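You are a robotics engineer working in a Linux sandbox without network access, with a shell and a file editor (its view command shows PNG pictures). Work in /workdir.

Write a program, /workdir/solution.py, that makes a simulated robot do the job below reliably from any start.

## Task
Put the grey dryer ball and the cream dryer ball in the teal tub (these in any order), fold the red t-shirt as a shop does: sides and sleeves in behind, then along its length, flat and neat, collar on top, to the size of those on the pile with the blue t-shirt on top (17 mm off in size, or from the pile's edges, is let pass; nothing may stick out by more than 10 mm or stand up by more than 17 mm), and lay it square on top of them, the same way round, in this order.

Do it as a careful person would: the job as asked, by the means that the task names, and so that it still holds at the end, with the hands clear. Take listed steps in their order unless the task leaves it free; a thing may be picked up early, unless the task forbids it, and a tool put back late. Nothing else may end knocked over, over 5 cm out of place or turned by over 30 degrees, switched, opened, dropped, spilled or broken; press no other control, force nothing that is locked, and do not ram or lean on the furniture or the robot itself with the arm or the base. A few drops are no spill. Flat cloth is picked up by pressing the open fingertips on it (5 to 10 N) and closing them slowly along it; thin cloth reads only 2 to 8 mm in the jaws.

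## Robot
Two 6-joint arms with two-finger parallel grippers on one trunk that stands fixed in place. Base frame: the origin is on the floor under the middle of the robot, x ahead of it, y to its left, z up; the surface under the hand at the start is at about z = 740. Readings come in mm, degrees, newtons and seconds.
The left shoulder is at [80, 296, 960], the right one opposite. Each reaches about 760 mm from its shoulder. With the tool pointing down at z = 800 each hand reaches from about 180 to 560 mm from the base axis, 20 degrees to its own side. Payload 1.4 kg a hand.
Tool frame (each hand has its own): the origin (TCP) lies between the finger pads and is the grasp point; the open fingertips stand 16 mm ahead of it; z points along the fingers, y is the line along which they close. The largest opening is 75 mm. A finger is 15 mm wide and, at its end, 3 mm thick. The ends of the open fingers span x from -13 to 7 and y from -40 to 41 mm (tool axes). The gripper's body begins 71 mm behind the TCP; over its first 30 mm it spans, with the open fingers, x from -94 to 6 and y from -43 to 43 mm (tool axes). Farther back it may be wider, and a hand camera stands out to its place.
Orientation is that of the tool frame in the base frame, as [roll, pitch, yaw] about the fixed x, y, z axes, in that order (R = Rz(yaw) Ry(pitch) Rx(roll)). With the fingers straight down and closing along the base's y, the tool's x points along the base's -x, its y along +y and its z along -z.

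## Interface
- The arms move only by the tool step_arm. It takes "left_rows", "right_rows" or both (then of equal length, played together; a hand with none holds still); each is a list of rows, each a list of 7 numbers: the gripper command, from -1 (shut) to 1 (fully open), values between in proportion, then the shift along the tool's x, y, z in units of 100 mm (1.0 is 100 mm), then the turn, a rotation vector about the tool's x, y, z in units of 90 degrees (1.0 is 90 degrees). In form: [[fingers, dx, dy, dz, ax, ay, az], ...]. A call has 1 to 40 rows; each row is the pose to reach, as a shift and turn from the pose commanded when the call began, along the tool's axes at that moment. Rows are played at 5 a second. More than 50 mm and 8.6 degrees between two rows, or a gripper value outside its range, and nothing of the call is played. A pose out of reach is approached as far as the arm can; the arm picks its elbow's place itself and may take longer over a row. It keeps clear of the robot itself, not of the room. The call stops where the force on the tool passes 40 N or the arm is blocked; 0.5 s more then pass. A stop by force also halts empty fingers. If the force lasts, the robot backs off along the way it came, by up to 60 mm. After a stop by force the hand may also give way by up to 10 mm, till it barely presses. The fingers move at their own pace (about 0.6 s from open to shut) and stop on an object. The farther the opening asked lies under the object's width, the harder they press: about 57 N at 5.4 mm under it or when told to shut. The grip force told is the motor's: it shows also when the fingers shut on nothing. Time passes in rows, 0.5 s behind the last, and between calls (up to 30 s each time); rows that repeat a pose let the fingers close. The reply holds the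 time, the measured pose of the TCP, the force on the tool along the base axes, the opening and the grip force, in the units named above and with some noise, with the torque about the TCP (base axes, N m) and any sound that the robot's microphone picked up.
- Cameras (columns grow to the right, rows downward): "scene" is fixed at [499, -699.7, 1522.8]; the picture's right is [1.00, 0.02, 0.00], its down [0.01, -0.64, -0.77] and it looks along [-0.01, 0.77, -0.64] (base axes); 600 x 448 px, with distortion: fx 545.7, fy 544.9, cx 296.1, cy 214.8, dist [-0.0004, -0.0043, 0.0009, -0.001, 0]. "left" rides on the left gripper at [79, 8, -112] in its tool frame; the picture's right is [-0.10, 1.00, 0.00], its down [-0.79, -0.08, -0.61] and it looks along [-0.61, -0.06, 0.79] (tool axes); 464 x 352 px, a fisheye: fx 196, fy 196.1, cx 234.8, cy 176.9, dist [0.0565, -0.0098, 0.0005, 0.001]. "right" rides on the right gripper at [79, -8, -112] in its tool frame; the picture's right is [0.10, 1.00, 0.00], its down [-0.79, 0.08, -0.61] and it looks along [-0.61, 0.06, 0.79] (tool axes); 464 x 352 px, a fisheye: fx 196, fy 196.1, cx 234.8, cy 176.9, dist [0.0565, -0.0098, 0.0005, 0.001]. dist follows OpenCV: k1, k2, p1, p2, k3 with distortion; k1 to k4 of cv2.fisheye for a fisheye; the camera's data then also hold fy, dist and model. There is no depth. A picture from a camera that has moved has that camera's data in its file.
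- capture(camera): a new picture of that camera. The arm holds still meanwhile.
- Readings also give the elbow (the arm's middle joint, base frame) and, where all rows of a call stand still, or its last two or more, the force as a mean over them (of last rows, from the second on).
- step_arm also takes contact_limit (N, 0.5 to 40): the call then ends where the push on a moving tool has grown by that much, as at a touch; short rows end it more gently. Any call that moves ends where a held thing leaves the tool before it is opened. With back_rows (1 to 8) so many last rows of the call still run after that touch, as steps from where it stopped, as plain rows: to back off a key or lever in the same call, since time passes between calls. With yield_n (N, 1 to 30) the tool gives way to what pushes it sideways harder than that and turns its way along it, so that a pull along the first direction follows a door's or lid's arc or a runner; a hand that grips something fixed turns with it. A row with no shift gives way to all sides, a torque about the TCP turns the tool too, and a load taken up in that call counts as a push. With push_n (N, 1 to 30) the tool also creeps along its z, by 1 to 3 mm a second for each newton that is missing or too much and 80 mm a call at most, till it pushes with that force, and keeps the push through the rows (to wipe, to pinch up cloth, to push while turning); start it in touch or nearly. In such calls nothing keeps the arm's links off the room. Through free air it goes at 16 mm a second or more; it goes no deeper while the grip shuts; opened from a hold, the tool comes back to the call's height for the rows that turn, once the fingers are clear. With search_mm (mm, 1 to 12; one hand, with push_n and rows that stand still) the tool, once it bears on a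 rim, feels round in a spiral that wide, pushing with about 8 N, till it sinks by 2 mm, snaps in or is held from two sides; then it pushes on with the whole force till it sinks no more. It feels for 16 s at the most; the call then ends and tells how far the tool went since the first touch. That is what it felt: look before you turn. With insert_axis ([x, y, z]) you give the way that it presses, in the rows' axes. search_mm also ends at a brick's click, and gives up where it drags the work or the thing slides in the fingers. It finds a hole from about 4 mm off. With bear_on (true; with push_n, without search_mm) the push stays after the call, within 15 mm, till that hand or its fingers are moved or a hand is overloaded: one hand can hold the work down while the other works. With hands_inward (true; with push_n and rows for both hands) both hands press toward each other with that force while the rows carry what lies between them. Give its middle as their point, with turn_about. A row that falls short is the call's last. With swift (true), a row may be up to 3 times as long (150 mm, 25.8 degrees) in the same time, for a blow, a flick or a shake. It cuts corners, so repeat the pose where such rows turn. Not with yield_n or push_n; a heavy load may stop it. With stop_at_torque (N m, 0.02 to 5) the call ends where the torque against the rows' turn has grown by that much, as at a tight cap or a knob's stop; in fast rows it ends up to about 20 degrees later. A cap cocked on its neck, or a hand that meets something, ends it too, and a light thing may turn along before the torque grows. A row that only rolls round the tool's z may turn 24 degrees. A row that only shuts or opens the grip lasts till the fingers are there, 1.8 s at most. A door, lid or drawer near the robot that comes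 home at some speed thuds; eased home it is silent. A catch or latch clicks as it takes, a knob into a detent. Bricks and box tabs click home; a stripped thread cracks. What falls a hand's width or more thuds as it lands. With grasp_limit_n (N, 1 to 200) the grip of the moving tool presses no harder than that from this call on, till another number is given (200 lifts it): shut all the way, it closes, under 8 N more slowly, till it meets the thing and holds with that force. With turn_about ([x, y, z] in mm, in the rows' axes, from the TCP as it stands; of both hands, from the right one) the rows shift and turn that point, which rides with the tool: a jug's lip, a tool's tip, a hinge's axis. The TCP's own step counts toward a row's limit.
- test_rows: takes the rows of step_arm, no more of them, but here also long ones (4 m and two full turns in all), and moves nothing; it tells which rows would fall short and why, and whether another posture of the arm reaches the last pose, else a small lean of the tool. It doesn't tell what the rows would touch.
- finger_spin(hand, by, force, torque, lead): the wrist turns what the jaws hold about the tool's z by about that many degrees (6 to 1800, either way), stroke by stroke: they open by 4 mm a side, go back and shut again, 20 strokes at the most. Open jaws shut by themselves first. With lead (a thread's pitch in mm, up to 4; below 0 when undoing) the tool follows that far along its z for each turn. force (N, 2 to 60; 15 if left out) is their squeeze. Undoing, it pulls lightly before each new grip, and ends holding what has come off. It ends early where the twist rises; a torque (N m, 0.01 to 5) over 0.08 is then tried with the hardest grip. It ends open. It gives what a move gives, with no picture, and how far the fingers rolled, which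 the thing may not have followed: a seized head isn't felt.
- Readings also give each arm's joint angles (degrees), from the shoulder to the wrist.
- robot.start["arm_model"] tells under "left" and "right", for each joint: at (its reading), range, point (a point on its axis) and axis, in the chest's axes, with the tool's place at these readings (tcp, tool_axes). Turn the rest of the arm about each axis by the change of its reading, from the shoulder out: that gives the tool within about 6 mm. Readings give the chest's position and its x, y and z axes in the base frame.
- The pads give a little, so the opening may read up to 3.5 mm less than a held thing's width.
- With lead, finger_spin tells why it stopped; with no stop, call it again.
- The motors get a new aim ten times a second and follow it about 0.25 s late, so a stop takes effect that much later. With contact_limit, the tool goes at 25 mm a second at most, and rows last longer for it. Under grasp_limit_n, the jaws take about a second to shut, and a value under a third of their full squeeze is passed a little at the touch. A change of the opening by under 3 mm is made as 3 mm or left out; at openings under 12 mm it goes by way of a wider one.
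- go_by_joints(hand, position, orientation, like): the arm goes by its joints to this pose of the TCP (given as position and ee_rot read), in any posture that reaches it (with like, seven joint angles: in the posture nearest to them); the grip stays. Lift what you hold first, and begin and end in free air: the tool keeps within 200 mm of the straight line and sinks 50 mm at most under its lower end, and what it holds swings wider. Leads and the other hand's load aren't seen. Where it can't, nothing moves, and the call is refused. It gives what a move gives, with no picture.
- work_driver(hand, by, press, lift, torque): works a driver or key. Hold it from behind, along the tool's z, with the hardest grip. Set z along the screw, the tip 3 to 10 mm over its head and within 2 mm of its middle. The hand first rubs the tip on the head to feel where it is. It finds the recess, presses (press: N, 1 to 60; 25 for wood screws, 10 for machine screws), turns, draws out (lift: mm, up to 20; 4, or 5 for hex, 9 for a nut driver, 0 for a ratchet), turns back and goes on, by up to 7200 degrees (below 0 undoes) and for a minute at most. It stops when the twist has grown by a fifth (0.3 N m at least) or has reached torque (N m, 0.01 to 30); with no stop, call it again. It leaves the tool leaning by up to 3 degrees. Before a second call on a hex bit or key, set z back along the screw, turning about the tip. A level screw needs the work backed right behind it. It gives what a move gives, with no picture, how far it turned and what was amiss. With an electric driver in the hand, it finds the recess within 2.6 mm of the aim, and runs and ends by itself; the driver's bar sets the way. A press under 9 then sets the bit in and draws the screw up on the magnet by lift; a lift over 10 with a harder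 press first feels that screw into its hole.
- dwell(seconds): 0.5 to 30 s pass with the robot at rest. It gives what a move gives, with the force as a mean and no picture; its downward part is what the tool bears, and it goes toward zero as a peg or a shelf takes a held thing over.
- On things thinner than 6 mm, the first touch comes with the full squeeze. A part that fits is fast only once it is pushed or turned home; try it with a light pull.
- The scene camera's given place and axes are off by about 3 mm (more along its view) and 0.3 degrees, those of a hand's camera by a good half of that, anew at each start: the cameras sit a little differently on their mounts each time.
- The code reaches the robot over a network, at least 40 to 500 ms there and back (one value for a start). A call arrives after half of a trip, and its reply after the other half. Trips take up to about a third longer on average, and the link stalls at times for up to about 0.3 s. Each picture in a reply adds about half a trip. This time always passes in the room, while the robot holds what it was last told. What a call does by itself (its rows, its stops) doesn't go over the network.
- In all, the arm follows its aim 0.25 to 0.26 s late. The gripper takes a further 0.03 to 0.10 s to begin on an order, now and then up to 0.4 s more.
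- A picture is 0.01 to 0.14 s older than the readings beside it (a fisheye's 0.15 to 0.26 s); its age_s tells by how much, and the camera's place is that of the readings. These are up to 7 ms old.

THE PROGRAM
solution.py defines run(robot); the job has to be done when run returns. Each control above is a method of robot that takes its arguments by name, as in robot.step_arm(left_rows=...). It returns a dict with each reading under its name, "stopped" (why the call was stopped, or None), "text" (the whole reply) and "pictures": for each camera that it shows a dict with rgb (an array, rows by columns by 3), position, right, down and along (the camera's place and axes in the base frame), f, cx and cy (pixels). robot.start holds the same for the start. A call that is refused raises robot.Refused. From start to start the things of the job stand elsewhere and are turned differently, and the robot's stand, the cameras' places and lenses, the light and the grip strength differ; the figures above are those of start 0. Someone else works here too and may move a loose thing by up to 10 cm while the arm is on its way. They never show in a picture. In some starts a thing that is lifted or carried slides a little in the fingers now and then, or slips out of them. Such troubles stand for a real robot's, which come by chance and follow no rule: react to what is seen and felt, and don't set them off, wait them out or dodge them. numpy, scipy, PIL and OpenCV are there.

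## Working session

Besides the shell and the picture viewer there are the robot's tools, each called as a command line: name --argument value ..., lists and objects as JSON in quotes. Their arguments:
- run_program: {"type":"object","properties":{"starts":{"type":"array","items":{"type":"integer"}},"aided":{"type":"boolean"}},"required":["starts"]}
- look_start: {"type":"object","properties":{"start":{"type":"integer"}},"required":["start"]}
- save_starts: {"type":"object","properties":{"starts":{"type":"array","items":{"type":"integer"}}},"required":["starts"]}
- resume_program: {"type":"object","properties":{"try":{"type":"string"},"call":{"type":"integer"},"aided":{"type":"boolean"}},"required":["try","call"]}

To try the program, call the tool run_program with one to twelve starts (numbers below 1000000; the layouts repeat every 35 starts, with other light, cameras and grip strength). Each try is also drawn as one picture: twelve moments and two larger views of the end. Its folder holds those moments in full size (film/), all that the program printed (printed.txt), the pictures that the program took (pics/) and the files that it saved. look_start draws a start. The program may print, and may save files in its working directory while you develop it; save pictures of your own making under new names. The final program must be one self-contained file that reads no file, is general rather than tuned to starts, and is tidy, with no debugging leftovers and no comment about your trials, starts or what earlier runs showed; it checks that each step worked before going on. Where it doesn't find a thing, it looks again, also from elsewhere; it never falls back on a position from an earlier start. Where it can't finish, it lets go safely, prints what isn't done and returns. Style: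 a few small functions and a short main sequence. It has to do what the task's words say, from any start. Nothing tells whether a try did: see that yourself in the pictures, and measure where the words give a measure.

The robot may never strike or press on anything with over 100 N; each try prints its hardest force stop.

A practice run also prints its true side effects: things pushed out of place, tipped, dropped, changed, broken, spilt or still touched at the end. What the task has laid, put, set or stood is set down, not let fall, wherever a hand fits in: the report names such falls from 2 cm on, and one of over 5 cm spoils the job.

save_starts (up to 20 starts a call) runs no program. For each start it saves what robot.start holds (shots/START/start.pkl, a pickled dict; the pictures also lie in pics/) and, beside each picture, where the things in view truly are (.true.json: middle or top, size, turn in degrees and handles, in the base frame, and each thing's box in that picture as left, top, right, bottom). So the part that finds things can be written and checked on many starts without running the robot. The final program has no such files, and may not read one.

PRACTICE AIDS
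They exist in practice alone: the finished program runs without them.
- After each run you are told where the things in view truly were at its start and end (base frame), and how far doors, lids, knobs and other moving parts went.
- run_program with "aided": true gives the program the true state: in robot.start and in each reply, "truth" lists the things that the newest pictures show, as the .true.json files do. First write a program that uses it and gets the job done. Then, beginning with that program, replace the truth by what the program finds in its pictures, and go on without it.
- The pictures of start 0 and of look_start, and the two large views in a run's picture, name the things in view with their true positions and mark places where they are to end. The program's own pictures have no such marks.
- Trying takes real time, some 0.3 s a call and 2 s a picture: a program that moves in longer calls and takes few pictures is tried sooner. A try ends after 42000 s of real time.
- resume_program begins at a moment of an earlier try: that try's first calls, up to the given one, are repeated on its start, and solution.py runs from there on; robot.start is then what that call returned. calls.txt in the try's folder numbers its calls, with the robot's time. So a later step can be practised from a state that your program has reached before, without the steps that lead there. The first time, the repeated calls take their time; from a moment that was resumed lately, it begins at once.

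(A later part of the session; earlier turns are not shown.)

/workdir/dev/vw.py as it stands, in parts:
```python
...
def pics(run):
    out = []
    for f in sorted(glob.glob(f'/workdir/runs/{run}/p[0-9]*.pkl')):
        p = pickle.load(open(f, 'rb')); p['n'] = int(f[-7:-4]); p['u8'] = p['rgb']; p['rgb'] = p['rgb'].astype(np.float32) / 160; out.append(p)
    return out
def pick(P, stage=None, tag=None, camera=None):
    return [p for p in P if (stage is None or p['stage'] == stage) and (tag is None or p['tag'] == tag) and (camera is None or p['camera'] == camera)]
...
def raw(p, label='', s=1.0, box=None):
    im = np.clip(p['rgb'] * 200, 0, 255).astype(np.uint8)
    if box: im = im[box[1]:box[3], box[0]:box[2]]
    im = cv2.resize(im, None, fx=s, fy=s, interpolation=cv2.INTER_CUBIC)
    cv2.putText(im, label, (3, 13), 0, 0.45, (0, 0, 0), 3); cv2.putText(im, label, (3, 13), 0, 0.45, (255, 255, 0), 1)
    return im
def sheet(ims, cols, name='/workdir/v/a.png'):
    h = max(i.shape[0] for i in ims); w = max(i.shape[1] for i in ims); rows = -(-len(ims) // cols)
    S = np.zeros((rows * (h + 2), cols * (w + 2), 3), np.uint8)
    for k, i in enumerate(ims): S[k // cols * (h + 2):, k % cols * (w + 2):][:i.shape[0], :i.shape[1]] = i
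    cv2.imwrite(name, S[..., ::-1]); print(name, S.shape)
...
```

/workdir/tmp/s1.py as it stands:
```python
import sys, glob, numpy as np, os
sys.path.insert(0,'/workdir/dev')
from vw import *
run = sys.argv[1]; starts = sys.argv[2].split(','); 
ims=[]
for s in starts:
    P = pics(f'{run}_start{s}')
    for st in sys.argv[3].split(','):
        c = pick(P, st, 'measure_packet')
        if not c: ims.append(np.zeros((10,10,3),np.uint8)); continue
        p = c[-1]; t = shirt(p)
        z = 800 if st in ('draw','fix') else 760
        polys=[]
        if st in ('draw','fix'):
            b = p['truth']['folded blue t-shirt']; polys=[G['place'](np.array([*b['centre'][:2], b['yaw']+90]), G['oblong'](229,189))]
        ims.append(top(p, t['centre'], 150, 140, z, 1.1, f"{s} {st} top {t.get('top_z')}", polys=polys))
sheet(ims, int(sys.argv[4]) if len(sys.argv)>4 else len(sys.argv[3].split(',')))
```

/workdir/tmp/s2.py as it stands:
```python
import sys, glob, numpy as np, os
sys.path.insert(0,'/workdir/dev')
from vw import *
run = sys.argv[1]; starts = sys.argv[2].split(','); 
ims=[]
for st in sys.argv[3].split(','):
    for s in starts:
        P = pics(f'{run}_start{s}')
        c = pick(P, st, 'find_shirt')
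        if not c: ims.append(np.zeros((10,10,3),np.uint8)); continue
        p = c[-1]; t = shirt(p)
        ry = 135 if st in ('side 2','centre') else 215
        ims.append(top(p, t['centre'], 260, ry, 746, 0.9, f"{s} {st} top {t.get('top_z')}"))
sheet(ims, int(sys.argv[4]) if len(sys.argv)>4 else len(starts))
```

run_program --starts '[77,92,76,97,104,87,70,71,99,84,90,103]' --aided true

```text
start 77: the program ran to its end; ended at 226 s after 120 calls; force stops 0; side effects: wr tee is still touched; picture: runs/012_start77/film.png
truly, at the start (base frame, mm): grey dryer ball middle [384.0, 302.0, 764.0], turned -61.0 degrees; teal tub top [470.0, 430.0, 744.0], turned -90.0 degrees; cream dryer ball middle [579.0, -287.0, 764.0], turned 124.0 degrees; red t-shirt middle [456.0, 80.0, 742.0], its own corners (two of the hem, then the upper outer ends) [[225.0, -87.0, 742.0], [225.0, 246.0, 742.0], [571.0, 332.0, 743.0], [571.0, -172.0, 743.0]], the middle of its top edge [659.0, 80.0, 742.0], 100% lying open; folded blue t-shirt middle [334.0, -280.0, 771.0], turned -91.0 degrees; folded yellow t-shirt middle [333.0, -278.0, 750.0], turned -93.0 degrees; teal tub middle [470.0, 430.0, 762.0], turned -90.0 degrees
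truly, at the end (base frame, mm): grey dryer ball middle [513.0, 434.0, 768.0], turned -61.0 degrees; teal tub top [470.0, 430.0, 744.0], turned -90.0 degrees; cream dryer ball middle [425.0, 433.0, 768.0], turned -158.0 degrees; red t-shirt middle [474.0, -11.0, 744.0], its own corners (two of the hem, then the upper outer ends) [[255.0, -66.0, 750.0], [242.0, 114.0, 742.0], [583.0, 192.0, 741.0], [579.0, 30.0, 754.0]], the middle of its top edge [676.0, -40.0, 742.0], 77% lying open; teal tub middle [470.0, 430.0, 762.0], turned -90.0 degrees; folded yellow t-shirt middle [333.0, -278.0, 750.0], turned -93.0 degrees; folded blue t-shirt middle [334.0, -280.0, 771.0], turned -91.0 degrees
TROUBLE the cloth could not be pinched side 2

start 92: the program ran to its end; ended at 403 s after 168 calls; force stops 0; side effects: none; picture: runs/012_start92/film.png
truly, at the start (base frame, mm): grey dryer ball middle [432.0, 159.0, 764.0], turned -87.0 degrees; teal tub top [470.0, 280.0, 744.0], turned -90.0 degrees; cream dryer ball middle [599.0, -388.0, 764.0], turned -55.0 degrees; red t-shirt middle [456.0, -70.0, 742.0], its own corners (two of the hem, then the upper outer ends) [[224.0, -237.0, 742.0], [225.0, 96.0, 742.0], [571.0, 182.0, 743.0], [571.0, -323.0, 743.0]], the middle of its top edge [659.0, -70.0, 742.0], 100% lying open; folded blue t-shirt middle [328.0, -426.0, 771.0], turned -89.0 degrees; folded yellow t-shirt middle [327.0, -423.0, 750.0], turned -92.0 degrees; teal tub middle [470.0, 280.0, 762.0], turned -90.0 degrees
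truly, at the end (base frame, mm): grey dryer ball middle [517.0, 282.0, 768.0], turned -65.0 degrees; teal tub top [470.0, 280.0, 744.0], turned -90.0 degrees; cream dryer ball middle [419.0, 283.0, 769.0], turned 34.0 degrees; red t-shirt middle [322.0, -424.0, 798.0], its own corners (two of the hem, then the upper outer ends) [[401.0, -392.0, 786.0], [389.0, -505.0, 790.0], [353.0, -365.0, 818.0], [387.0, -471.0, 784.0]], the middle of its top edge [444.0, -446.0, 782.0], 27% lying open; folded blue t-shirt middle [328.0, -426.0, 771.0], turned -89.0 degrees; folded yellow t-shirt middle [327.0, -423.0, 750.0], turned -92.0 degrees; teal tub middle [470.0, 280.0, 762.0], turned -90.0 degrees

start 76: the program ran to its end; ended at 328 s after 155 calls; force stops 0; side effects: none; picture: runs/012_start76/film.png
truly, at the start (base frame, mm): grey dryer ball middle [321.0, 271.0, 764.0], turned -123.0 degrees; teal tub top [470.0, 380.0, 744.0], turned -90.0 degrees; cream dryer ball middle [573.0, -299.0, 764.0], turned 51.0 degrees; red t-shirt middle [456.0, 30.0, 742.0], its own corners (two of the hem, then the upper outer ends) [[224.0, -137.0, 742.0], [225.0, 196.0, 742.0], [571.0, 282.0, 743.0], [571.0, -223.0, 743.0]], the middle of its top edge [659.0, 30.0, 742.0], 100% lying open; folded blue t-shirt middle [336.0, -343.0, 771.0], turned -86.0 degrees; folded yellow t-shirt middle [337.0, -338.0, 750.0], turned -89.0 degrees; teal tub middle [470.0, 380.0, 762.0], turned -90.0 degrees
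truly, at the end (base frame, mm): grey dryer ball middle [509.0, 381.0, 768.0], turned -118.0 degrees; teal tub top [470.0, 380.0, 744.0], turned -90.0 degrees; cream dryer ball middle [429.0, 393.0, 769.0], turned 131.0 degrees; red t-shirt middle [325.0, -348.0, 802.0], its own corners (two of the hem, then the upper outer ends) [[368.0, -309.0, 783.0], [388.0, -381.0, 785.0], [370.0, -295.0, 786.0], [379.0, -390.0, 805.0]], the middle of its top edge [428.0, -322.0, 783.0], 24% lying open; folded blue t-shirt middle [336.0, -343.0, 771.0], turned -86.0 degrees; folded yellow t-shirt middle [337.0, -338.0, 750.0], turned -89.0 degrees; teal tub middle [470.0, 380.0, 762.0], turned -90.0 degrees

start 97: the program ran to its end; ended at 391 s after 156 calls; force stops 0; side effects: none; picture: runs/012_start97/film.png
truly, at the start (base frame, mm): grey dryer ball middle [372.0, 171.0, 764.0], turned -69.0 degrees; teal tub top [470.0, 280.0, 744.0], turned -90.0 degrees; cream dryer ball middle [623.0, -522.0, 764.0], turned 90.0 degrees; red t-shirt middle [456.0, -70.0, 742.0], its own corners (two of the hem, then the upper outer ends) [[224.0, -237.0, 742.0], [225.0, 96.0, 742.0], [571.0, 182.0, 743.0], [571.0, -323.0, 743.0]], the middle of its top edge [659.0, -70.0, 742.0], 100% lying open; folded blue t-shirt middle [333.0, -407.0, 771.0], turned -90.0 degrees; folded yellow t-shirt middle [331.0, -404.0, 750.0], turned -92.0 degrees; teal tub middle [470.0, 280.0, 762.0], turned -90.0 degrees
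truly, at the end (base frame, mm): grey dryer ball middle [517.0, 279.0, 768.0], turned -21.0 degrees; cream dryer ball middle [438.0, 272.0, 769.0], turned -150.0 degrees; red t-shirt middle [351.0, -400.0, 802.0], its own corners (two of the hem, then the upper outer ends) [[368.0, -346.0, 783.0], [421.0, -435.0, 787.0], [439.0, -353.0, 784.0], [416.0, -413.0, 787.0]], the middle of its top edge [447.0, -404.0, 786.0], 23% lying open; folded blue t-shirt middle [333.0, -407.0, 771.0], turned -90.0 degrees; folded yellow t-shirt middle [331.0, -404.0, 750.0], turned -92.0 degrees; teal tub middle [470.0, 280.0, 762.0], turned -90.0 degrees

start 104: the program ran to its end; ended at 335 s after 154 calls; force stops 0; side effects: none; picture: runs/012_start104/film.png
truly, at the start (base frame, mm): grey dryer ball middle [381.0, 307.0, 764.0], turned -101.0 degrees; teal tub top [470.0, 430.0, 744.0], turned -90.0 degrees; cream dryer ball middle [596.0, -221.0, 764.0], turned -157.0 degrees; red t-shirt middle [456.0, 80.0, 742.0], its own corners (two of the hem, then the upper outer ends) [[224.0, -87.0, 742.0], [225.0, 246.0, 742.0], [571.0, 332.0, 743.0], [571.0, -173.0, 743.0]], the middle of its top edge [659.0, 80.0, 742.0], 100% lying open; folded blue t-shirt middle [340.0, -261.0, 771.0], turned -90.0 degrees; folded yellow t-shirt middle [338.0, -259.0, 750.0], turned -92.0 degrees; teal tub middle [470.0, 430.0, 762.0], turned -90.0 degrees
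truly, at the end (base frame, mm): grey dryer ball middle [428.0, 432.0, 768.0], turned -101.0 degrees; teal tub top [470.0, 430.0, 744.0], turned -90.0 degrees; cream dryer ball middle [510.0, 428.0, 768.0], turned -90.0 degrees; red t-shirt middle [337.0, -264.0, 801.0], its own corners (two of the hem, then the upper outer ends) [[393.0, -206.0, 783.0], [347.0, -312.0, 783.0], [399.0, -216.0, 784.0], [403.0, -308.0, 789.0]], the middle of its top edge [428.0, -241.0, 783.0], 24% lying open; folded blue t-shirt middle [340.0, -261.0, 771.0], turned -90.0 degrees; teal tub middle [470.0, 430.0, 762.0], turned -90.0 degrees; folded yellow t-shirt middle [338.0, -259.0, 750.0], turned -92.0 degrees

start 87: the program ran to its end; ended at 389 s after 156 calls; force stops 0; side effects: none; picture: runs/012_start87/film.png
truly, at the start (base frame, mm): grey dryer ball middle [296.0, 147.0, 764.0], turned -125.0 degrees; teal tub top [470.0, 280.0, 744.0], turned -90.0 degrees; cream dryer ball middle [619.0, -357.0, 764.0], turned -89.0 degrees; red t-shirt middle [456.0, -70.0, 742.0], its own corners (two of the hem, then the upper outer ends) [[224.0, -237.0, 742.0], [225.0, 96.0, 742.0], [571.0, 182.0, 743.0], [571.0, -323.0, 743.0]], the middle of its top edge [659.0, -70.0, 742.0], 100% lying open; folded blue t-shirt middle [336.0, -433.0, 771.0], turned -87.0 degrees; folded yellow t-shirt middle [335.0, -429.0, 750.0], turned -90.0 degrees; teal tub middle [470.0, 280.0, 762.0], turned -90.0 degrees
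truly, at the end (base frame, mm): grey dryer ball middle [518.0, 280.0, 768.0], turned -94.0 degrees; teal tub top [470.0, 280.0, 744.0], turned -90.0 degrees; cream dryer ball middle [421.0, 282.0, 769.0], turned -7.0 degrees; red t-shirt middle [318.0, -430.0, 799.0], its own corners (two of the hem, then the upper outer ends) [[407.0, -379.0, 786.0], [377.0, -473.0, 787.0], [328.0, -359.0, 808.0], [386.0, -454.0, 783.0]], the middle of its top edge [427.0, -426.0, 789.0], 25% lying open; folded blue t-shirt middle [336.0, -433.0, 771.0], turned -87.0 degrees; folded yellow t-shirt middle [335.0, -429.0, 750.0], turned -90.0 degrees; teal tub middle [470.0, 280.0, 762.0], turned -90.0 degrees

start 70: the program ran to its end; ended at 390 s after 163 calls; force stops 0; side effects: none; picture: runs/012_start70/film.png
truly, at the start (base frame, mm): grey dryer ball middle [389.0, 312.0, 764.0], turned -107.0 degrees; teal tub top [520.0, 430.0, 744.0], turned -90.0 degrees; cream dryer ball middle [704.0, -203.0, 764.0], turned -145.0 degrees; red t-shirt middle [506.0, 80.0, 742.0], its own corners (two of the hem, then the upper outer ends) [[274.0, -87.0, 742.0], [275.0, 246.0, 742.0], [621.0, 332.0, 743.0], [621.0, -173.0, 743.0]], the middle of its top edge [709.0, 80.0, 742.0], 100% lying open; teal tub middle [520.0, 430.0, 762.0], turned -90.0 degrees; folded blue t-shirt middle [383.0, -317.0, 771.0], turned -87.0 degrees; folded yellow t-shirt middle [383.0, -313.0, 750.0], turned -89.0 degrees
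truly, at the end (base frame, mm): grey dryer ball middle [564.0, 431.0, 768.0], turned -109.0 degrees; teal tub top [520.0, 430.0, 744.0], turned -90.0 degrees; cream dryer ball middle [472.0, 426.0, 769.0], turned -78.0 degrees; red t-shirt middle [398.0, -307.0, 800.0], its own corners (two of the hem, then the upper outer ends) [[468.0, -217.0, 777.0], [480.0, -316.0, 783.0], [451.0, -249.0, 789.0], [481.0, -347.0, 792.0]], the middle of its top edge [501.0, -309.0, 777.0], 25% lying open; folded blue t-shirt middle [383.0, -317.0, 771.0], turned -87.0 degrees; folded yellow t-shirt middle [383.0, -313.0, 750.0], turned -89.0 degrees; teal tub middle [520.0, 430.0, 762.0], turned -90.0 degrees

start 71: the program ran to its end; ended at 340 s after 160 calls; force stops 0; side effects: none; picture: runs/012_start71/film.png
truly, at the start (base frame, mm): grey dryer ball middle [312.0, 242.0, 764.0], turned -113.0 degrees; teal tub top [420.0, 380.0, 744.0], turned -90.0 degrees; cream dryer ball middle [564.0, -354.0, 764.0], turned 56.0 degrees; red t-shirt middle [406.0, 30.0, 742.0], its own corners (two of the hem, then the upper outer ends) [[174.0, -137.0, 742.0], [175.0, 196.0, 742.0], [521.0, 282.0, 743.0], [521.0, -223.0, 743.0]], the middle of its top edge [609.0, 30.0, 742.0], 100% lying open; folded blue t-shirt middle [288.0, -333.0, 771.0], turned -89.0 degrees; folded yellow t-shirt middle [286.0, -330.0, 750.0], turned -91.0 degrees; teal tub middle [420.0, 380.0, 762.0], turned -90.0 degrees
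truly, at the end (base frame, mm): grey dryer ball middle [378.0, 381.0, 768.0], turned -103.0 degrees; cream dryer ball middle [467.0, 384.0, 768.0], turned 142.0 degrees; red t-shirt middle [286.0, -342.0, 802.0], its own corners (two of the hem, then the upper outer ends) [[360.0, -270.0, 783.0], [330.0, -385.0, 783.0], [333.0, -299.0, 786.0], [348.0, -371.0, 795.0]], the middle of its top edge [381.0, -334.0, 786.0], 24% lying open; folded blue t-shirt middle [288.0, -333.0, 771.0], turned -89.0 degrees; folded yellow t-shirt middle [286.0, -330.0, 750.0], turned -91.0 degrees; teal tub middle [420.0, 380.0, 762.0], turned -90.0 degrees

start 99: the program ran to its end; ended at 360 s after 159 calls; force stops 1, the hardest at 40 N; side effects: none; picture: runs/012_start99/film.png
truly, at the start (base frame, mm): grey dryer ball middle [380.0, 117.0, 764.0], turned -74.0 degrees; teal tub top [420.0, 230.0, 744.0], turned -90.0 degrees; cream dryer ball middle [545.0, -423.0, 764.0], turned -102.0 degrees; red t-shirt middle [406.0, -120.0, 742.0], its own corners (two of the hem, then the upper outer ends) [[174.0, -287.0, 742.0], [175.0, 46.0, 742.0], [521.0, 132.0, 743.0], [521.0, -373.0, 743.0]], the middle of its top edge [609.0, -120.0, 742.0], 100% lying open; teal tub middle [420.0, 230.0, 762.0], turned -90.0 degrees; folded blue t-shirt middle [287.0, -531.0, 771.0], turned -90.0 degrees; folded yellow t-shirt middle [285.0, -529.0, 750.0], turned -93.0 degrees
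truly, at the end (base frame, mm): grey dryer ball middle [377.0, 230.0, 768.0], turned -19.0 degrees; teal tub top [420.0, 230.0, 744.0], turned -90.0 degrees; cream dryer ball middle [460.0, 230.0, 768.0], turned -8.0 degrees; red t-shirt middle [345.0, -516.0, 799.0], its own corners (two of the hem, then the upper outer ends) [[405.0, -394.0, 742.0], [414.0, -412.0, 743.0], [432.0, -521.0, 791.0], [425.0, -509.0, 782.0]], the middle of its top edge [405.0, -606.0, 816.0], 25% lying open; folded blue t-shirt middle [287.0, -531.0, 771.0], turned -90.0 degrees; folded yellow t-shirt middle [285.0, -529.0, 750.0], turned -93.0 degrees; teal tub middle [420.0, 230.0, 762.0], turned -90.0 degrees

start 84: the program ran to its end; ended at 355 s after 157 calls; force stops 0; side effects: none; picture: runs/012_start84/film.png
truly, at the start (base frame, mm): grey dryer ball middle [385.0, 136.0, 764.0], turned -58.0 degrees; teal tub top [520.0, 230.0, 744.0], turned -90.0 degrees; cream dryer ball middle [658.0, -459.0, 764.0], turned -160.0 degrees; red t-shirt middle [506.0, -120.0, 742.0], its own corners (two of the hem, then the upper outer ends) [[274.0, -287.0, 742.0], [275.0, 46.0, 742.0], [621.0, 132.0, 743.0], [621.0, -373.0, 743.0]], the middle of its top edge [709.0, -120.0, 742.0], 100% lying open; folded blue t-shirt middle [391.0, -489.0, 771.0], turned -83.0 degrees; folded yellow t-shirt middle [391.0, -482.0, 750.0], turned -85.0 degrees; teal tub middle [520.0, 230.0, 762.0], turned -90.0 degrees
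truly, at the end (base frame, mm): grey dryer ball middle [570.0, 233.0, 770.0], turned -33.0 degrees; teal tub top [520.0, 230.0, 744.0], turned -90.0 degrees; cream dryer ball middle [469.0, 232.0, 770.0], turned -57.0 degrees; red t-shirt middle [383.0, -485.0, 801.0], its own corners (two of the hem, then the upper outer ends) [[457.0, -423.0, 783.0], [438.0, -504.0, 786.0], [431.0, -444.0, 814.0], [446.0, -507.0, 782.0]], the middle of its top edge [482.0, -476.0, 785.0], 25% lying open; folded blue t-shirt middle [391.0, -489.0, 771.0], turned -83.0 degrees; folded yellow t-shirt middle [391.0, -482.0, 750.0], turned -85.0 degrees; teal tub middle [520.0, 230.0, 762.0], turned -90.0 degrees

start 90: the program ran to its end; ended at 372 s after 160 calls; force stops 0; side effects: none; picture: runs/012_start90/film.png
truly, at the start (base frame, mm): grey dryer ball middle [279.0, 193.0, 764.0], turned -88.0 degrees; teal tub top [420.0, 330.0, 744.0], turned -90.0 degrees; cream dryer ball middle [476.0, -408.0, 764.0], turned -123.0 degrees; red t-shirt middle [406.0, -20.0, 742.0], its own corners (two of the hem, then the upper outer ends) [[174.0, -187.0, 742.0], [175.0, 146.0, 742.0], [521.0, 232.0, 743.0], [521.0, -273.0, 743.0]], the middle of its top edge [609.0, -20.0, 742.0], 100% lying open; folded blue t-shirt middle [284.0, -393.0, 771.0], turned -90.0 degrees; folded yellow t-shirt middle [282.0, -390.0, 750.0], turned -92.0 degrees; teal tub middle [420.0, 330.0, 762.0], turned -90.0 degrees
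truly, at the end (base frame, mm): red t-shirt middle [300.0, -390.0, 797.0], its own corners (two of the hem, then the upper outer ends) [[348.0, -342.0, 783.0], [355.0, -456.0, 789.0], [354.0, -400.0, 817.0], [383.0, -283.0, 741.0]], the middle of its top edge [382.0, -431.0, 806.0], 28% lying open; folded blue t-shirt middle [284.0, -393.0, 771.0], turned -90.0 degrees; folded yellow t-shirt middle [282.0, -390.0, 750.0], turned -92.0 degrees; teal tub middle [420.0, 330.0, 762.0], turned -90.0 degrees

start 103: the program ran to its end; ended at 410 s after 158 calls; force stops 0; side effects: none; picture: runs/012_start103/film.png
truly, at the start (base frame, mm): grey dryer ball middle [452.0, 217.0, 764.0], turned -110.0 degrees; teal tub top [520.0, 330.0, 744.0], turned -90.0 degrees; cream dryer ball middle [576.0, -381.0, 764.0], turned -170.0 degrees; red t-shirt middle [506.0, -20.0, 742.0], its own corners (two of the hem, then the upper outer ends) [[274.0, -187.0, 742.0], [275.0, 146.0, 742.0], [621.0, 232.0, 743.0], [621.0, -273.0, 743.0]], the middle of its top edge [709.0, -20.0, 742.0], 100% lying open; folded blue t-shirt middle [384.0, -412.0, 771.0], turned -92.0 degrees; folded yellow t-shirt middle [382.0, -411.0, 750.0], turned -95.0 degrees; teal tub middle [520.0, 330.0, 762.0], turned -90.0 degrees
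truly, at the end (base frame, mm): grey dryer ball middle [561.0, 329.0, 768.0], turned -73.0 degrees; teal tub top [520.0, 330.0, 744.0], turned -90.0 degrees; cream dryer ball middle [470.0, 331.0, 768.0], turned -83.0 degrees; red t-shirt middle [398.0, -402.0, 797.0], its own corners (two of the hem, then the upper outer ends) [[511.0, -376.0, 782.0], [490.0, -477.0, 789.0], [453.0, -406.0, 805.0], [495.0, -326.0, 756.0]], the middle of its top edge [486.0, -440.0, 787.0], 26% lying open; folded blue t-shirt middle [384.0, -412.0, 771.0], turned -92.0 degrees; folded yellow t-shirt middle [382.0, -411.0, 750.0], turned -95.0 degrees; teal tub middle [520.0, 330.0, 762.0], turned -90.0 degrees
```

```bash
cd /workdir && cp -r src src_012 && python tmp/s1.py 012 92,76,97,104,87,70,71,84,99,90,103 length,draw 6
```

```text
/workdir/v/a.png (1328, 1860, 3)
```

View /workdir/v/a.png

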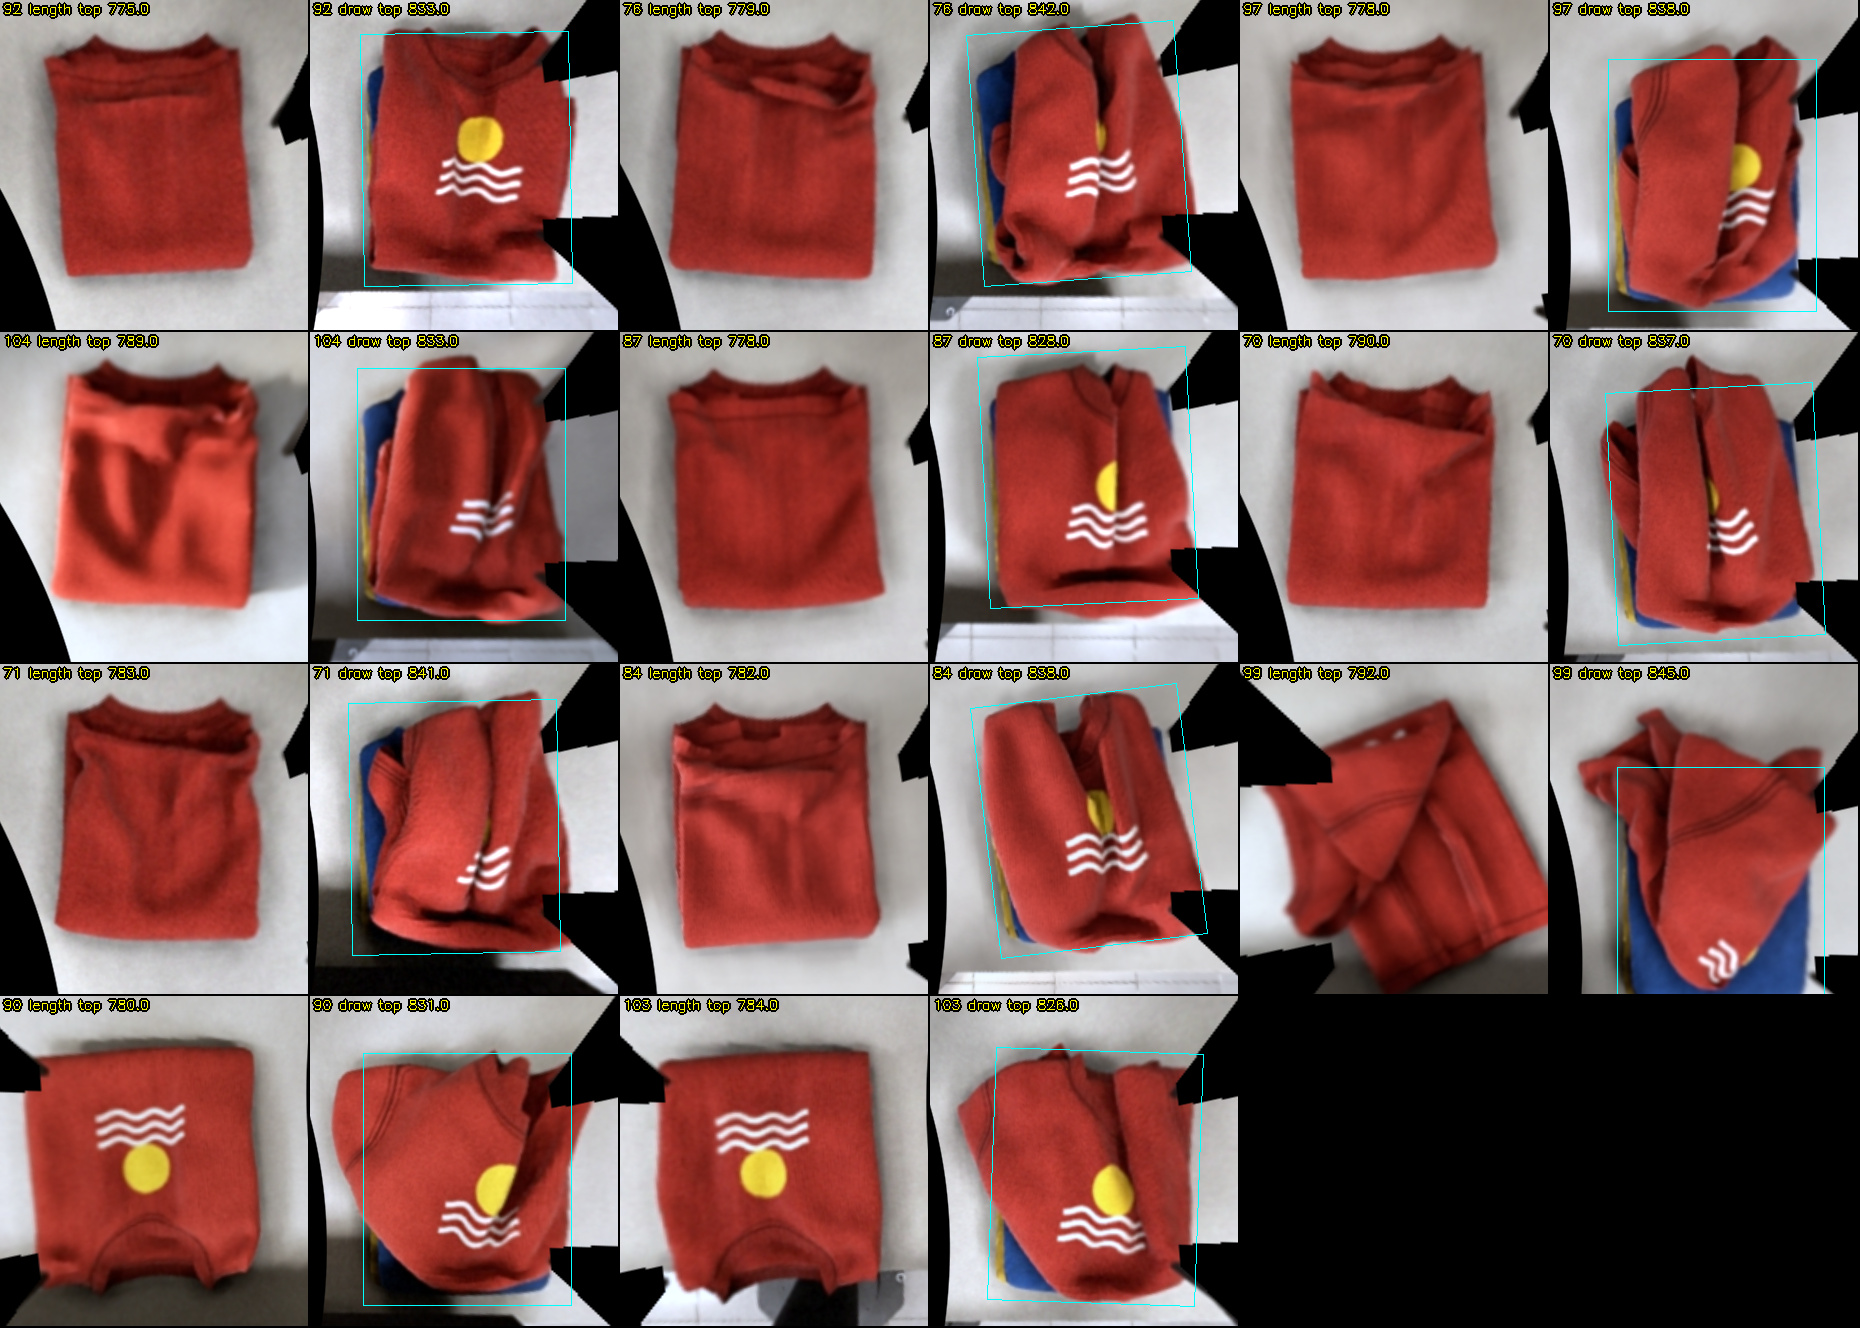

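```bash
cd /workdir && python tmp/s2.py 012 77,92,76,97,104,87,70,71,84,99,90,103 "centre" 6; grep -h "TEXT\|TROUBLE" runs/012_*/log.txt | cut -c1-200 | head; for s in 77 99; do echo == $s; grep -n "held\|local\|TEXT\|^==\|cloth" runs/012_start$s/log.txt | cut -c1-200 | sed -n '1,60p'; done
```

```text
/workdir/v/a.png (940, 1470, 3)
TROUBLE the cloth could not be pinched
  TEXT travel/play ['right hand out of reach, approached as far as the arm can: row 20 (row 20: the arm would meet the other arm; short by 6.0 mm and 0.0 degrees)']
  TEXT travel/play ['right hand out of reach, approached as far as the arm can: row 3 (row 3: the arm would meet the other arm; short by 8.0 mm and 0.0 degrees)']
  TEXT pinch/play ['stopped in row 2 (right hand): the force on the tool passed its limit at 40 N (the readings are from after the stop); the commanded pose is now the measured one']
== 77
2:== calibrate [0.0|1]
46:== pile [46.6|153]
53:== balls [61.2|186]
110:== flat [136.2|577]
113:  cloth [220.9  74.8   0.2] 1052
122:  cloth [237.4  73.4  -1.1] 1054
124:== side 1 [155.7|663]
130:  local right [-1.5  3.1  0. ] 176
132:  local left [1.5 6.  0. ] 150
137:  held {'right': array([ 335.8, -236.2]), 'left': array([  17.1, -143.1])}
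143:  cloth [233.7  81.7  -0.7] 1058
145:== slide [183.1|1101]
153:  cloth [241.4 -53.3   1.9] 1224
155:== side 2 [201.5|1228]
161:  local left [-0.1  0.4  0. ] 180
163:  local right [ 1.9 -2.8  0. ] 154
168:  held {'left': array([333.9, 235.6])}
171:  local right [ 2.5 -1.6  0. ] 154
174:  held {'left': array([333.9, 235.6])}
177:  local right [1.7 0.  0. ] 96
180:  held {'left': array([333.9, 235.6])}
181:TROUBLE the cloth could not be pinched
== 99
2:== calibrate [0.0|1]
46:== pile [54.1|162]
53:== balls [65.6|188]
110:== flat [149.7|571]
114:  cloth [ 175.5 -116.5   -0.1] 1070
123:  cloth [ 232.2 -107.8    0.4] 1064
125:== side 1 [179.6|717]
131:  local left [-4.5 -6.1  0. ] 168
133:  local right [-2.1 -6.4  0. ] 154
138:  held {'left': array([337. , 236.5]), 'right': array([ 17.1, 143. ])}
144:  cloth [ 225.2 -121.7    1.1] 984
146:== slide [208.8|1097]
154:  cloth [237.3  53.   -1.9] 1176
156:== side 2 [228.8|1227]
162:  local right [4.1 4.6 0. ] 134
164:  local left [ 2.4 -1.4  0. ] 98
169:  held {'right': array([ 335.7, -234.6]), 'left': array([  18.5, -142.7])}
175:  cloth [236.9  63.6  -1.6] 1056
177:== centre [258.4|1540]
185:  cloth [237.  -36.3   2.3] 1174
187:== length [276.4|1656]
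194:  local left [ -3.8 -13.6   0. ] 128
196:  local right [19.   8.4  0. ] 172
208:  TEXT pinch/play ['stopped in row 2 (right hand): the force on the tool passed its limit at 40 N (the readings are from after the stop); the commanded pose is now the measured one']
211:  held {'left': array([410.9,  67. ]), 'right': array([438.7, -61.8])}
225:== draw [309.6|1947]
232:  local right [-2.6  1.6  0. ] 224
235:  held {'right': array([25.8,  0.9])}
250:== end [352.5|2726]
```

View /workdir/v/a.png

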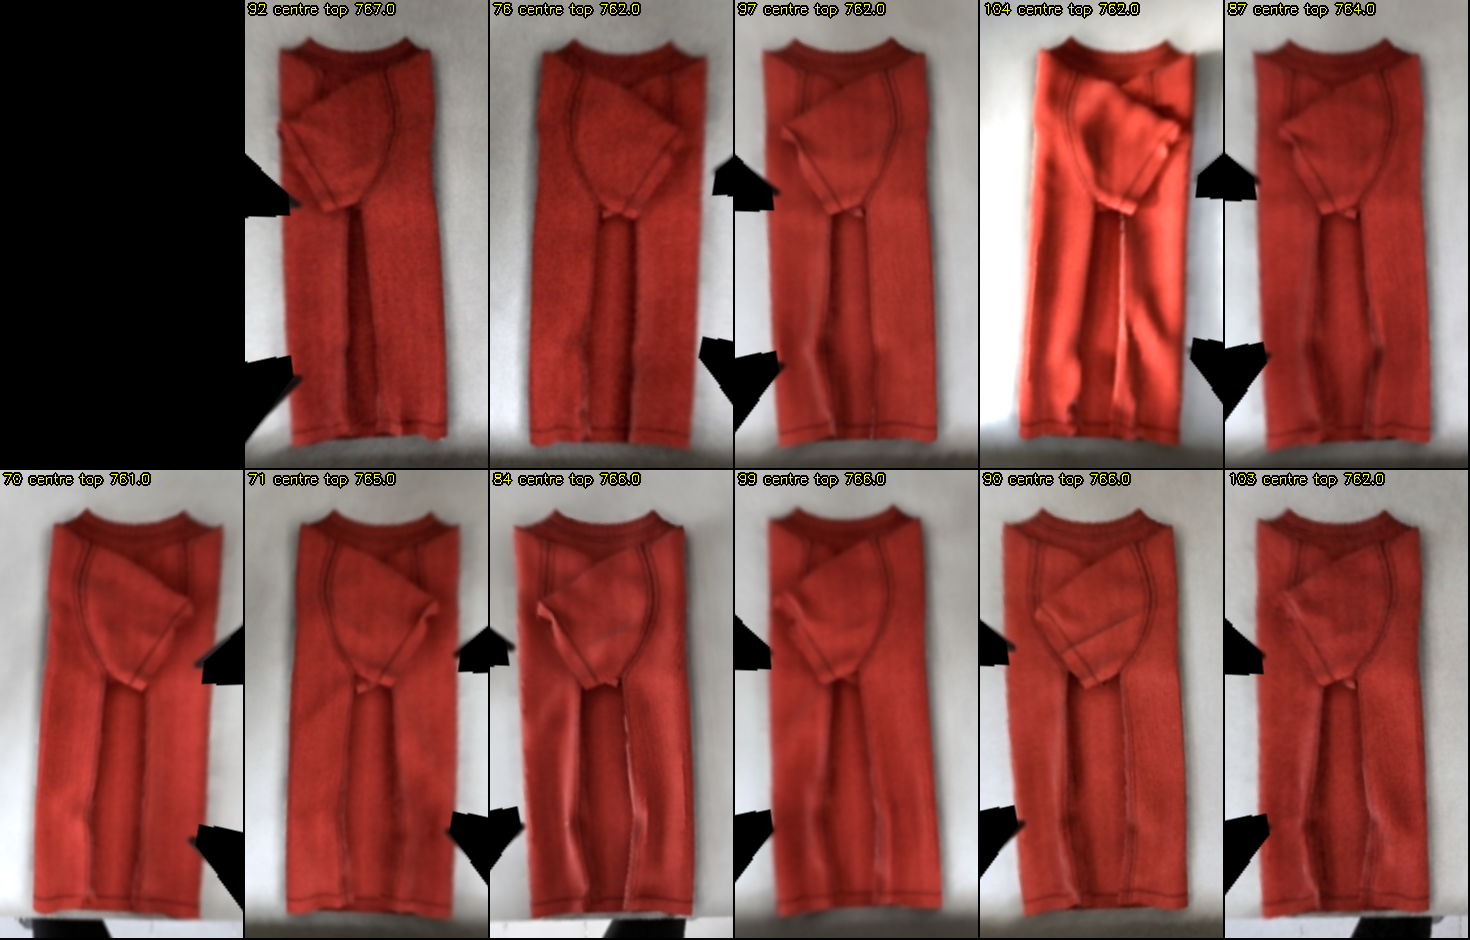

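```bash
cd /workdir && sed -n 155,181p runs/012_start77/log.txt | cut -c1-220; sed -n 187,214p runs/012_start99/log.txt | cut -c1-220; grep -h "^cal 1\|^cal " runs/012_*/log.txt | awk 'NR%3==0' | cut -c1-250; grep -c held runs/012_*/log.txt
python - <<'E'
import sys; sys.path.insert(0,'/workdir/dev')
from vw import *
P=pics('012_start77'); c=pick(P,'side 2','pinch')
P2=pics('012_start99'); c2=pick(P2,'length','pinch')
ims=[]
for p in c+c2:
    q=dict(p, rgb=p['whole'].astype(np.float32)/160); ims.append(raw(q, p['camera'],1.0))
sheet(ims,3)
E
```

```text
== side 2 [201.5|1228]
  back -8
[207.3|1242] travel/play r at [ 271.5 -450.6  959.7] err [ 1.5 -0.6 -0.3] rot [-0.5 -0.4 -0. ] F [1.2 0.4 0.7] w 74.8
[210.3|1251] travel/play l at [571.4 206.8 790.3] err [ 1.5 -1.8  4.3] rot [-0.3 -0.3  0.1] F [ 4.6 -0.7  0.9] w 30.0
[214.4|1260] travel/play r at [254.2 104.5 788.2] err [ 2.  -0.2  2.2] rot [ 0.2 -0.7  0.1] F [1.4 1.9 1. ] w 29.7
  pic 41 left pinch side 2
  local left [-0.1  0.4  0. ] 180
  pic 42 right pinch side 2
  local right [ 1.9 -2.8  0. ] 154
[216.1|1278] pinch/play l at [566.7 208.5 742.6] err [-3.1 -0.5  1.6] rot [-0.2  0.6  0.1] F [-0.4  0.   8.3] w 30.0
[216.1|1278] pinch/play r at [255.5 102.7 747.3] err [1.4 0.9 6.3] rot [ 0.2 -0.7 -0.2] F [0.6 1.5 7.5] w 29.7
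[217.6|1326] pinch/play l at [566.9 189.4 742.9] err [-0.4 -4.2  1.9] rot [-1.2 -0.3 -0.2] F [-5.8  2.7  6.1] w 1.9
[217.6|1326] pinch/play r at [256.2  88.9 747.3] err [0.2 1.2 6.3] rot [-0.1 -0.2 -0. ] F [1.6 5.8 6.7] w 0.0
  held {'left': array([333.9, 235.6])}
[218.8|1369] travel/play r at [252.6 103.5 783.8] err [ 0.5 -1.1 -2.2] rot [-0.2  0.2  0.1] F [ 6.4  9.1 -1.6] w 30.0
  pic 43 right pinch side 2
  local right [ 2.5 -1.6  0. ] 154
[220.3|1425] pinch/play r at [255.7 105.8 746.9] err [1.1 2.8 5.9] rot [ 0.6 -0.8 -0.1] F [-2.7 -4.6 10.1] w 30.0
[221.8|1482] pinch/play r at [256.7  93.3 747.1] err [0.4 2.5 6.1] rot [ 0.3 -0.5 -0.2] F [0.9 5.9 8.6] w 0.0
  held {'left': array([333.9, 235.6])}
[223.0|1514] travel/play r at [250.6 101.  779.1] err [-1.6 -3.6 -6.9] rot [-1.   0.5 -0.3] F [-0.6 -3.8 -2.1] w 30.0
  pic 44 right pinch side 2
  local right [1.7 0.  0. ] 96
[224.5|1558] pinch/play r at [256.  106.6 747.1] err [2.1 2.  6.1] rot [ 0.5 -0.7 -0.4] F [ 4.3  5.7 10.7] w 30.0
[226.1|1601] pinch/play r at [257.   94.2 746.6] err [0.5 2.6 5.6] rot [ 0.5 -0.3  0. ] F [-2.9 -0.6 10.1] w 0.0
  held {'left': array([333.9, 235.6])}
TROUBLE the cloth could not be pinched
== length [276.4|1656]
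  swing left 55 42.0
  swing right 55 40.00000000000001
[282.8|1670] travel/play r at [ 269.9 -451.4  961.2] err [-0.1 -1.4  1.2] rot [-0.2  0.  -0.1] F [ 1.9 -1.5  0.9] w 74.7
[286.5|1680] travel/play l at [653.7  56.9 820.3] err [-5.4  1.9 -0.7] rot [0.1 0.1 0.2] F [-9.4  3.1  0. ] w 30.3
[290.2|1689] travel/play r at [666.7 -93.6 826.6] err [1.7 0.2 5.6] rot [-0.2 -1.2 -0.1] F [-13.4  -3.   -0.4] w 30.0
  pic 45 left pinch length
  local left [ -3.8 -13.6   0. ] 128
  pic 46 right pinch length
  local right [19.   8.4  0. ] 172
  OUT OF RANGE right [684.  -85.4 795. ] [ 13.9  82.6  13.7  46.9  27.1 -37.5]
  OUT OF RANGE right [684.  -85.4 757. ] [ 13.9  86.8  13.7  42.7  27.1 -37.5]
  OUT OF RANGE right [684.  -85.4 745. ] [ 13.9  86.9  16.2  40.1  27.1 -37.5]
  OUT OF RANGE right [684.  -85.4 741. ] [ 13.9  86.9  17.   39.2  27.1 -37.5]
[292.5|1721] pinch/play l at [653.   42.5 747.7] err [-2.4  1.1  6.7] rot [-0.2  0.6  0.2] F [ 3.2 -0.4  6.4] w 30.3
[292.5|1721] pinch/play r at [709.4 -80.3 795.6] err [25.3  5.1 54.6] rot [ 2.9 -7.3  0.1] F [-18.7  -5.9  14. ] w 29.7
  OUT OF RANGE right [706.2 -78.3 741. ] [ 14.1  88.6  13.7  40.8  27.  -37.4]
  OUT OF RANGE right [703.  -76.3 741. ] [ 14.3  88.6  13.7  40.7  26.9 -37.2]
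  OUT OF RANGE right [699.9 -74.2 741. ] [ 14.6  88.6  13.7  40.6  26.8 -36.9]
  OUT OF RANGE right [696.7 -72.2 741. ] [ 14.9  88.6  13.7  40.5  26.6 -36.7]
  OUT OF RANGE right [696.7 -72.2 741. ] [ 14.9  88.6  13.7  40.5  26.6 -36.7]
  TEXT pinch/play ['stopped in row 2 (right hand): the force on the tool passed its limit at 40 N (the readings are from after the stop); the commanded pose is now the measured one']
[293.5|1749] pinch/play l at [658.5  34.1 763.5] err [17.5  0.7 22.5] rot [-1.8 -1.7 -0.3] F [-11.3   3.4   2.6] w 14.7
[293.5|1749] pinch/play r at [692.9 -76.  773.2] err [-3.9 -3.8 32.2] rot [ 4.6 -3.5  1.3] F [-6.9 -2.3 -0.3] w 12.6
  held {'left': array([410.9,  67. ]), 'right': array([438.7, -61.8])}
[297.0|1873] fold_length/play l at [250.9  39.1 781.6] err [-5.6  4.6 -2.2] rot [1.3 2.6 0.6] F [ 4.7 -2.8 -1.6] w 1.5
[297.0|1873] fold_length/play r at [240.3 -94.6 793.4] err [4.1 6.6 9.5] rot [-0.9 -0.8 -0.9] F [ 4.3  3.6 -2. ] w 0.0
[298.7|1914] fold_length/play l at [251.9  36.3 842.7] err [-4.5  1.7 -1.1] rot [ 1.4  2.3 -0.1] F [ 1.9 -0.6 -1.6] w 45.9
cal 16 53.9 [ 0.4  0.2 -0.8 -0.4 -1.6 -1.  -6.8  5.4 -1.  -0.1 -0.3  0.1 -0.1 -0.4  0. ] [-0.2  0.3  0.1 -0.4  0.  -3.3 -1.   0.9  5.9  1.9  1.2 -1.2  0.1 -0.5 -0.2] [ 1.7  2.3 -0. ]
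cal 16 66.8 [-0.1  0.4  0.8 -0.8  1.2  3.2  2.1 -3.9  6.7  2.3 -0.2 -2.3 -0.3 -0.5  0.1] [-1.1  0.   0.8  2.5  3.  -1.7 13.9 -4.9  3.  -0.2 -0.1  0.3 -0.  -0.3 -0. ] [-2.1 -2.1  0.1]
cal 16 54.2 [ 0.5  0.1  0.3  0.8 -0.6 -1.3  3.7  3.1  1.2 -0.6 -0.3 -0.5 -0.2 -0.6  0. ] [  0.2   0.3   0.3  -5.2  -0.6  -2.5 -20.2  -0.3   7.3   2.3   0.3  -1.3   0.3  -0.3  -0.1] [-0.8  1.1 -0.1]
cal 16 59.1 [-0.3  0.3 -0.5 -0.9  0.6 -1.1 -5.3  0.4  0.9 -0.8  0.2  0.  -0.3 -0.4 -0. ] [-1.3 -0.1  0.6 -0.6  2.8 -1.3 -0.4 -2.4  2.7  0.3  0.3 -0.1  0.1 -0.4 -0. ] [-0.5 -0.6  0.2]
cal 16 55.1 [ -0.3   0.1  -0.4  -2.6   1.3  -2.  -13.5   0.6   0.3  -0.3  -0.6   0.8  -0.1  -0.3   0. ] [-0.2 -0.2  1.   1.9 -0.7 -1.5 13.7  2.8  5.1  1.5  0.5 -0.2  0.  -0.5 -0.1] [-0.6 -1.6  0. ]
cal 16 113.3 [  0.3   0.6   0.1  -3.7   1.3   5.  -17.   -7.6   7.4   0.7   0.3  -2.   -0.4  -0.6   0. ] [ -1.1   0.7   0.2  -4.7   2.5  -3.9 -20.3  -2.4  11.3   1.4   1.1  -1.4   0.1  -0.5  -0.2] [5.  1.9 0.1]
cal 15 49.8 [ 0.1  0.2  0.3  1.8  0.2 -2.2  8.7  2.4  1.5  0.7 -0.1  0.1 -0.3 -0.4 -0. ] [ -0.3   0.3  -1.4  -1.1   1.3   0.5 -12.2  -2.1  -2.5   0.1   0.3   0.4   0.1  -0.3  -0. ] [ 4.5 -8.  -0. ]
cal 16 47.8 [ -0.2  -0.1  -0.3  -2.5   1.1  -0.6 -11.1  -0.   -0.9  -0.8   0.3   1.5  -0.1  -0.2  -0. ] [-0.8  0.4 -0.  -2.   1.4  0.4 -9.8 -1.2  5.7  1.8  0.3 -0.9  0.1 -0.4 -0. ] [-2.2 -6.9  0.1]
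cal 16 50.5 [ 0.1  0.3  0.2  0.8  0.5  0.9  5.9 -0.3  2.4  1.4  0.6 -0.3 -0.3 -0.3 -0. ] [-0.3  0.3 -0.2 -0.8 -0.7 -0.1 -4.8  4.8  2.7  0.2 -0.1  0.   0.2 -0.3  0. ] [-2.6 -8.6  0. ]
cal 16 62.3 [ 0.5 -0.   0.9  0.2 -1.2 -0.2  4.9  1.7  1.7  0.4  0.   0.2 -0.2 -0.5 -0. ] [-0.4  0.3  0.3  6.3  1.7 -0.3 29.1 -5.  -2.3 -0.8 -0.7 -0.3  0.3 -0.4  0.1] [ 2.4  3.8 -0. ]
cal 16 56.8 [ 0.8 -0.2  0.6  0.5 -0.7 -3.7  5.4  1.8  0.1  0.2  0.7  0.3 -0.3 -0.6 -0.1] [-0.3  0.3  0.2  0.5 -0.3  0.6  3.3 -0.3  4.9  0.5 -0.3 -0.4  0.2 -0.5  0. ] [-0.7  4.8 -0. ]
cal 16 53.9 [-0.  -0.   0.1  2.1  1.3 -1.3  9.2 -1.5 -0.8 -0.6  1.   0.7 -0.3 -0.4 -0.1] [ 0.6  0.2  0.1  4.4 -1.3  2.3 21.4 -2.3 -0.7  0.9  0.1  0.5  0.3 -0.4  0. ] [-1.8  2.  -0.1]
runs/012_start103/log.txt:4
runs/012_start104/log.txt:4
runs/012_start70/log.txt:6
runs/012_start71/log.txt:4
runs/012_start76/log.txt:4
runs/012_start77/log.txt:4
runs/012_start84/log.txt:4
runs/012_start87/log.txt:4
runs/012_start90/log.txt:4
runs/012_start92/log.txt:6
runs/012_start97/log.txt:4
runs/012_start99/log.txt:4
/workdir/v/a.png (708, 1398, 3)
```

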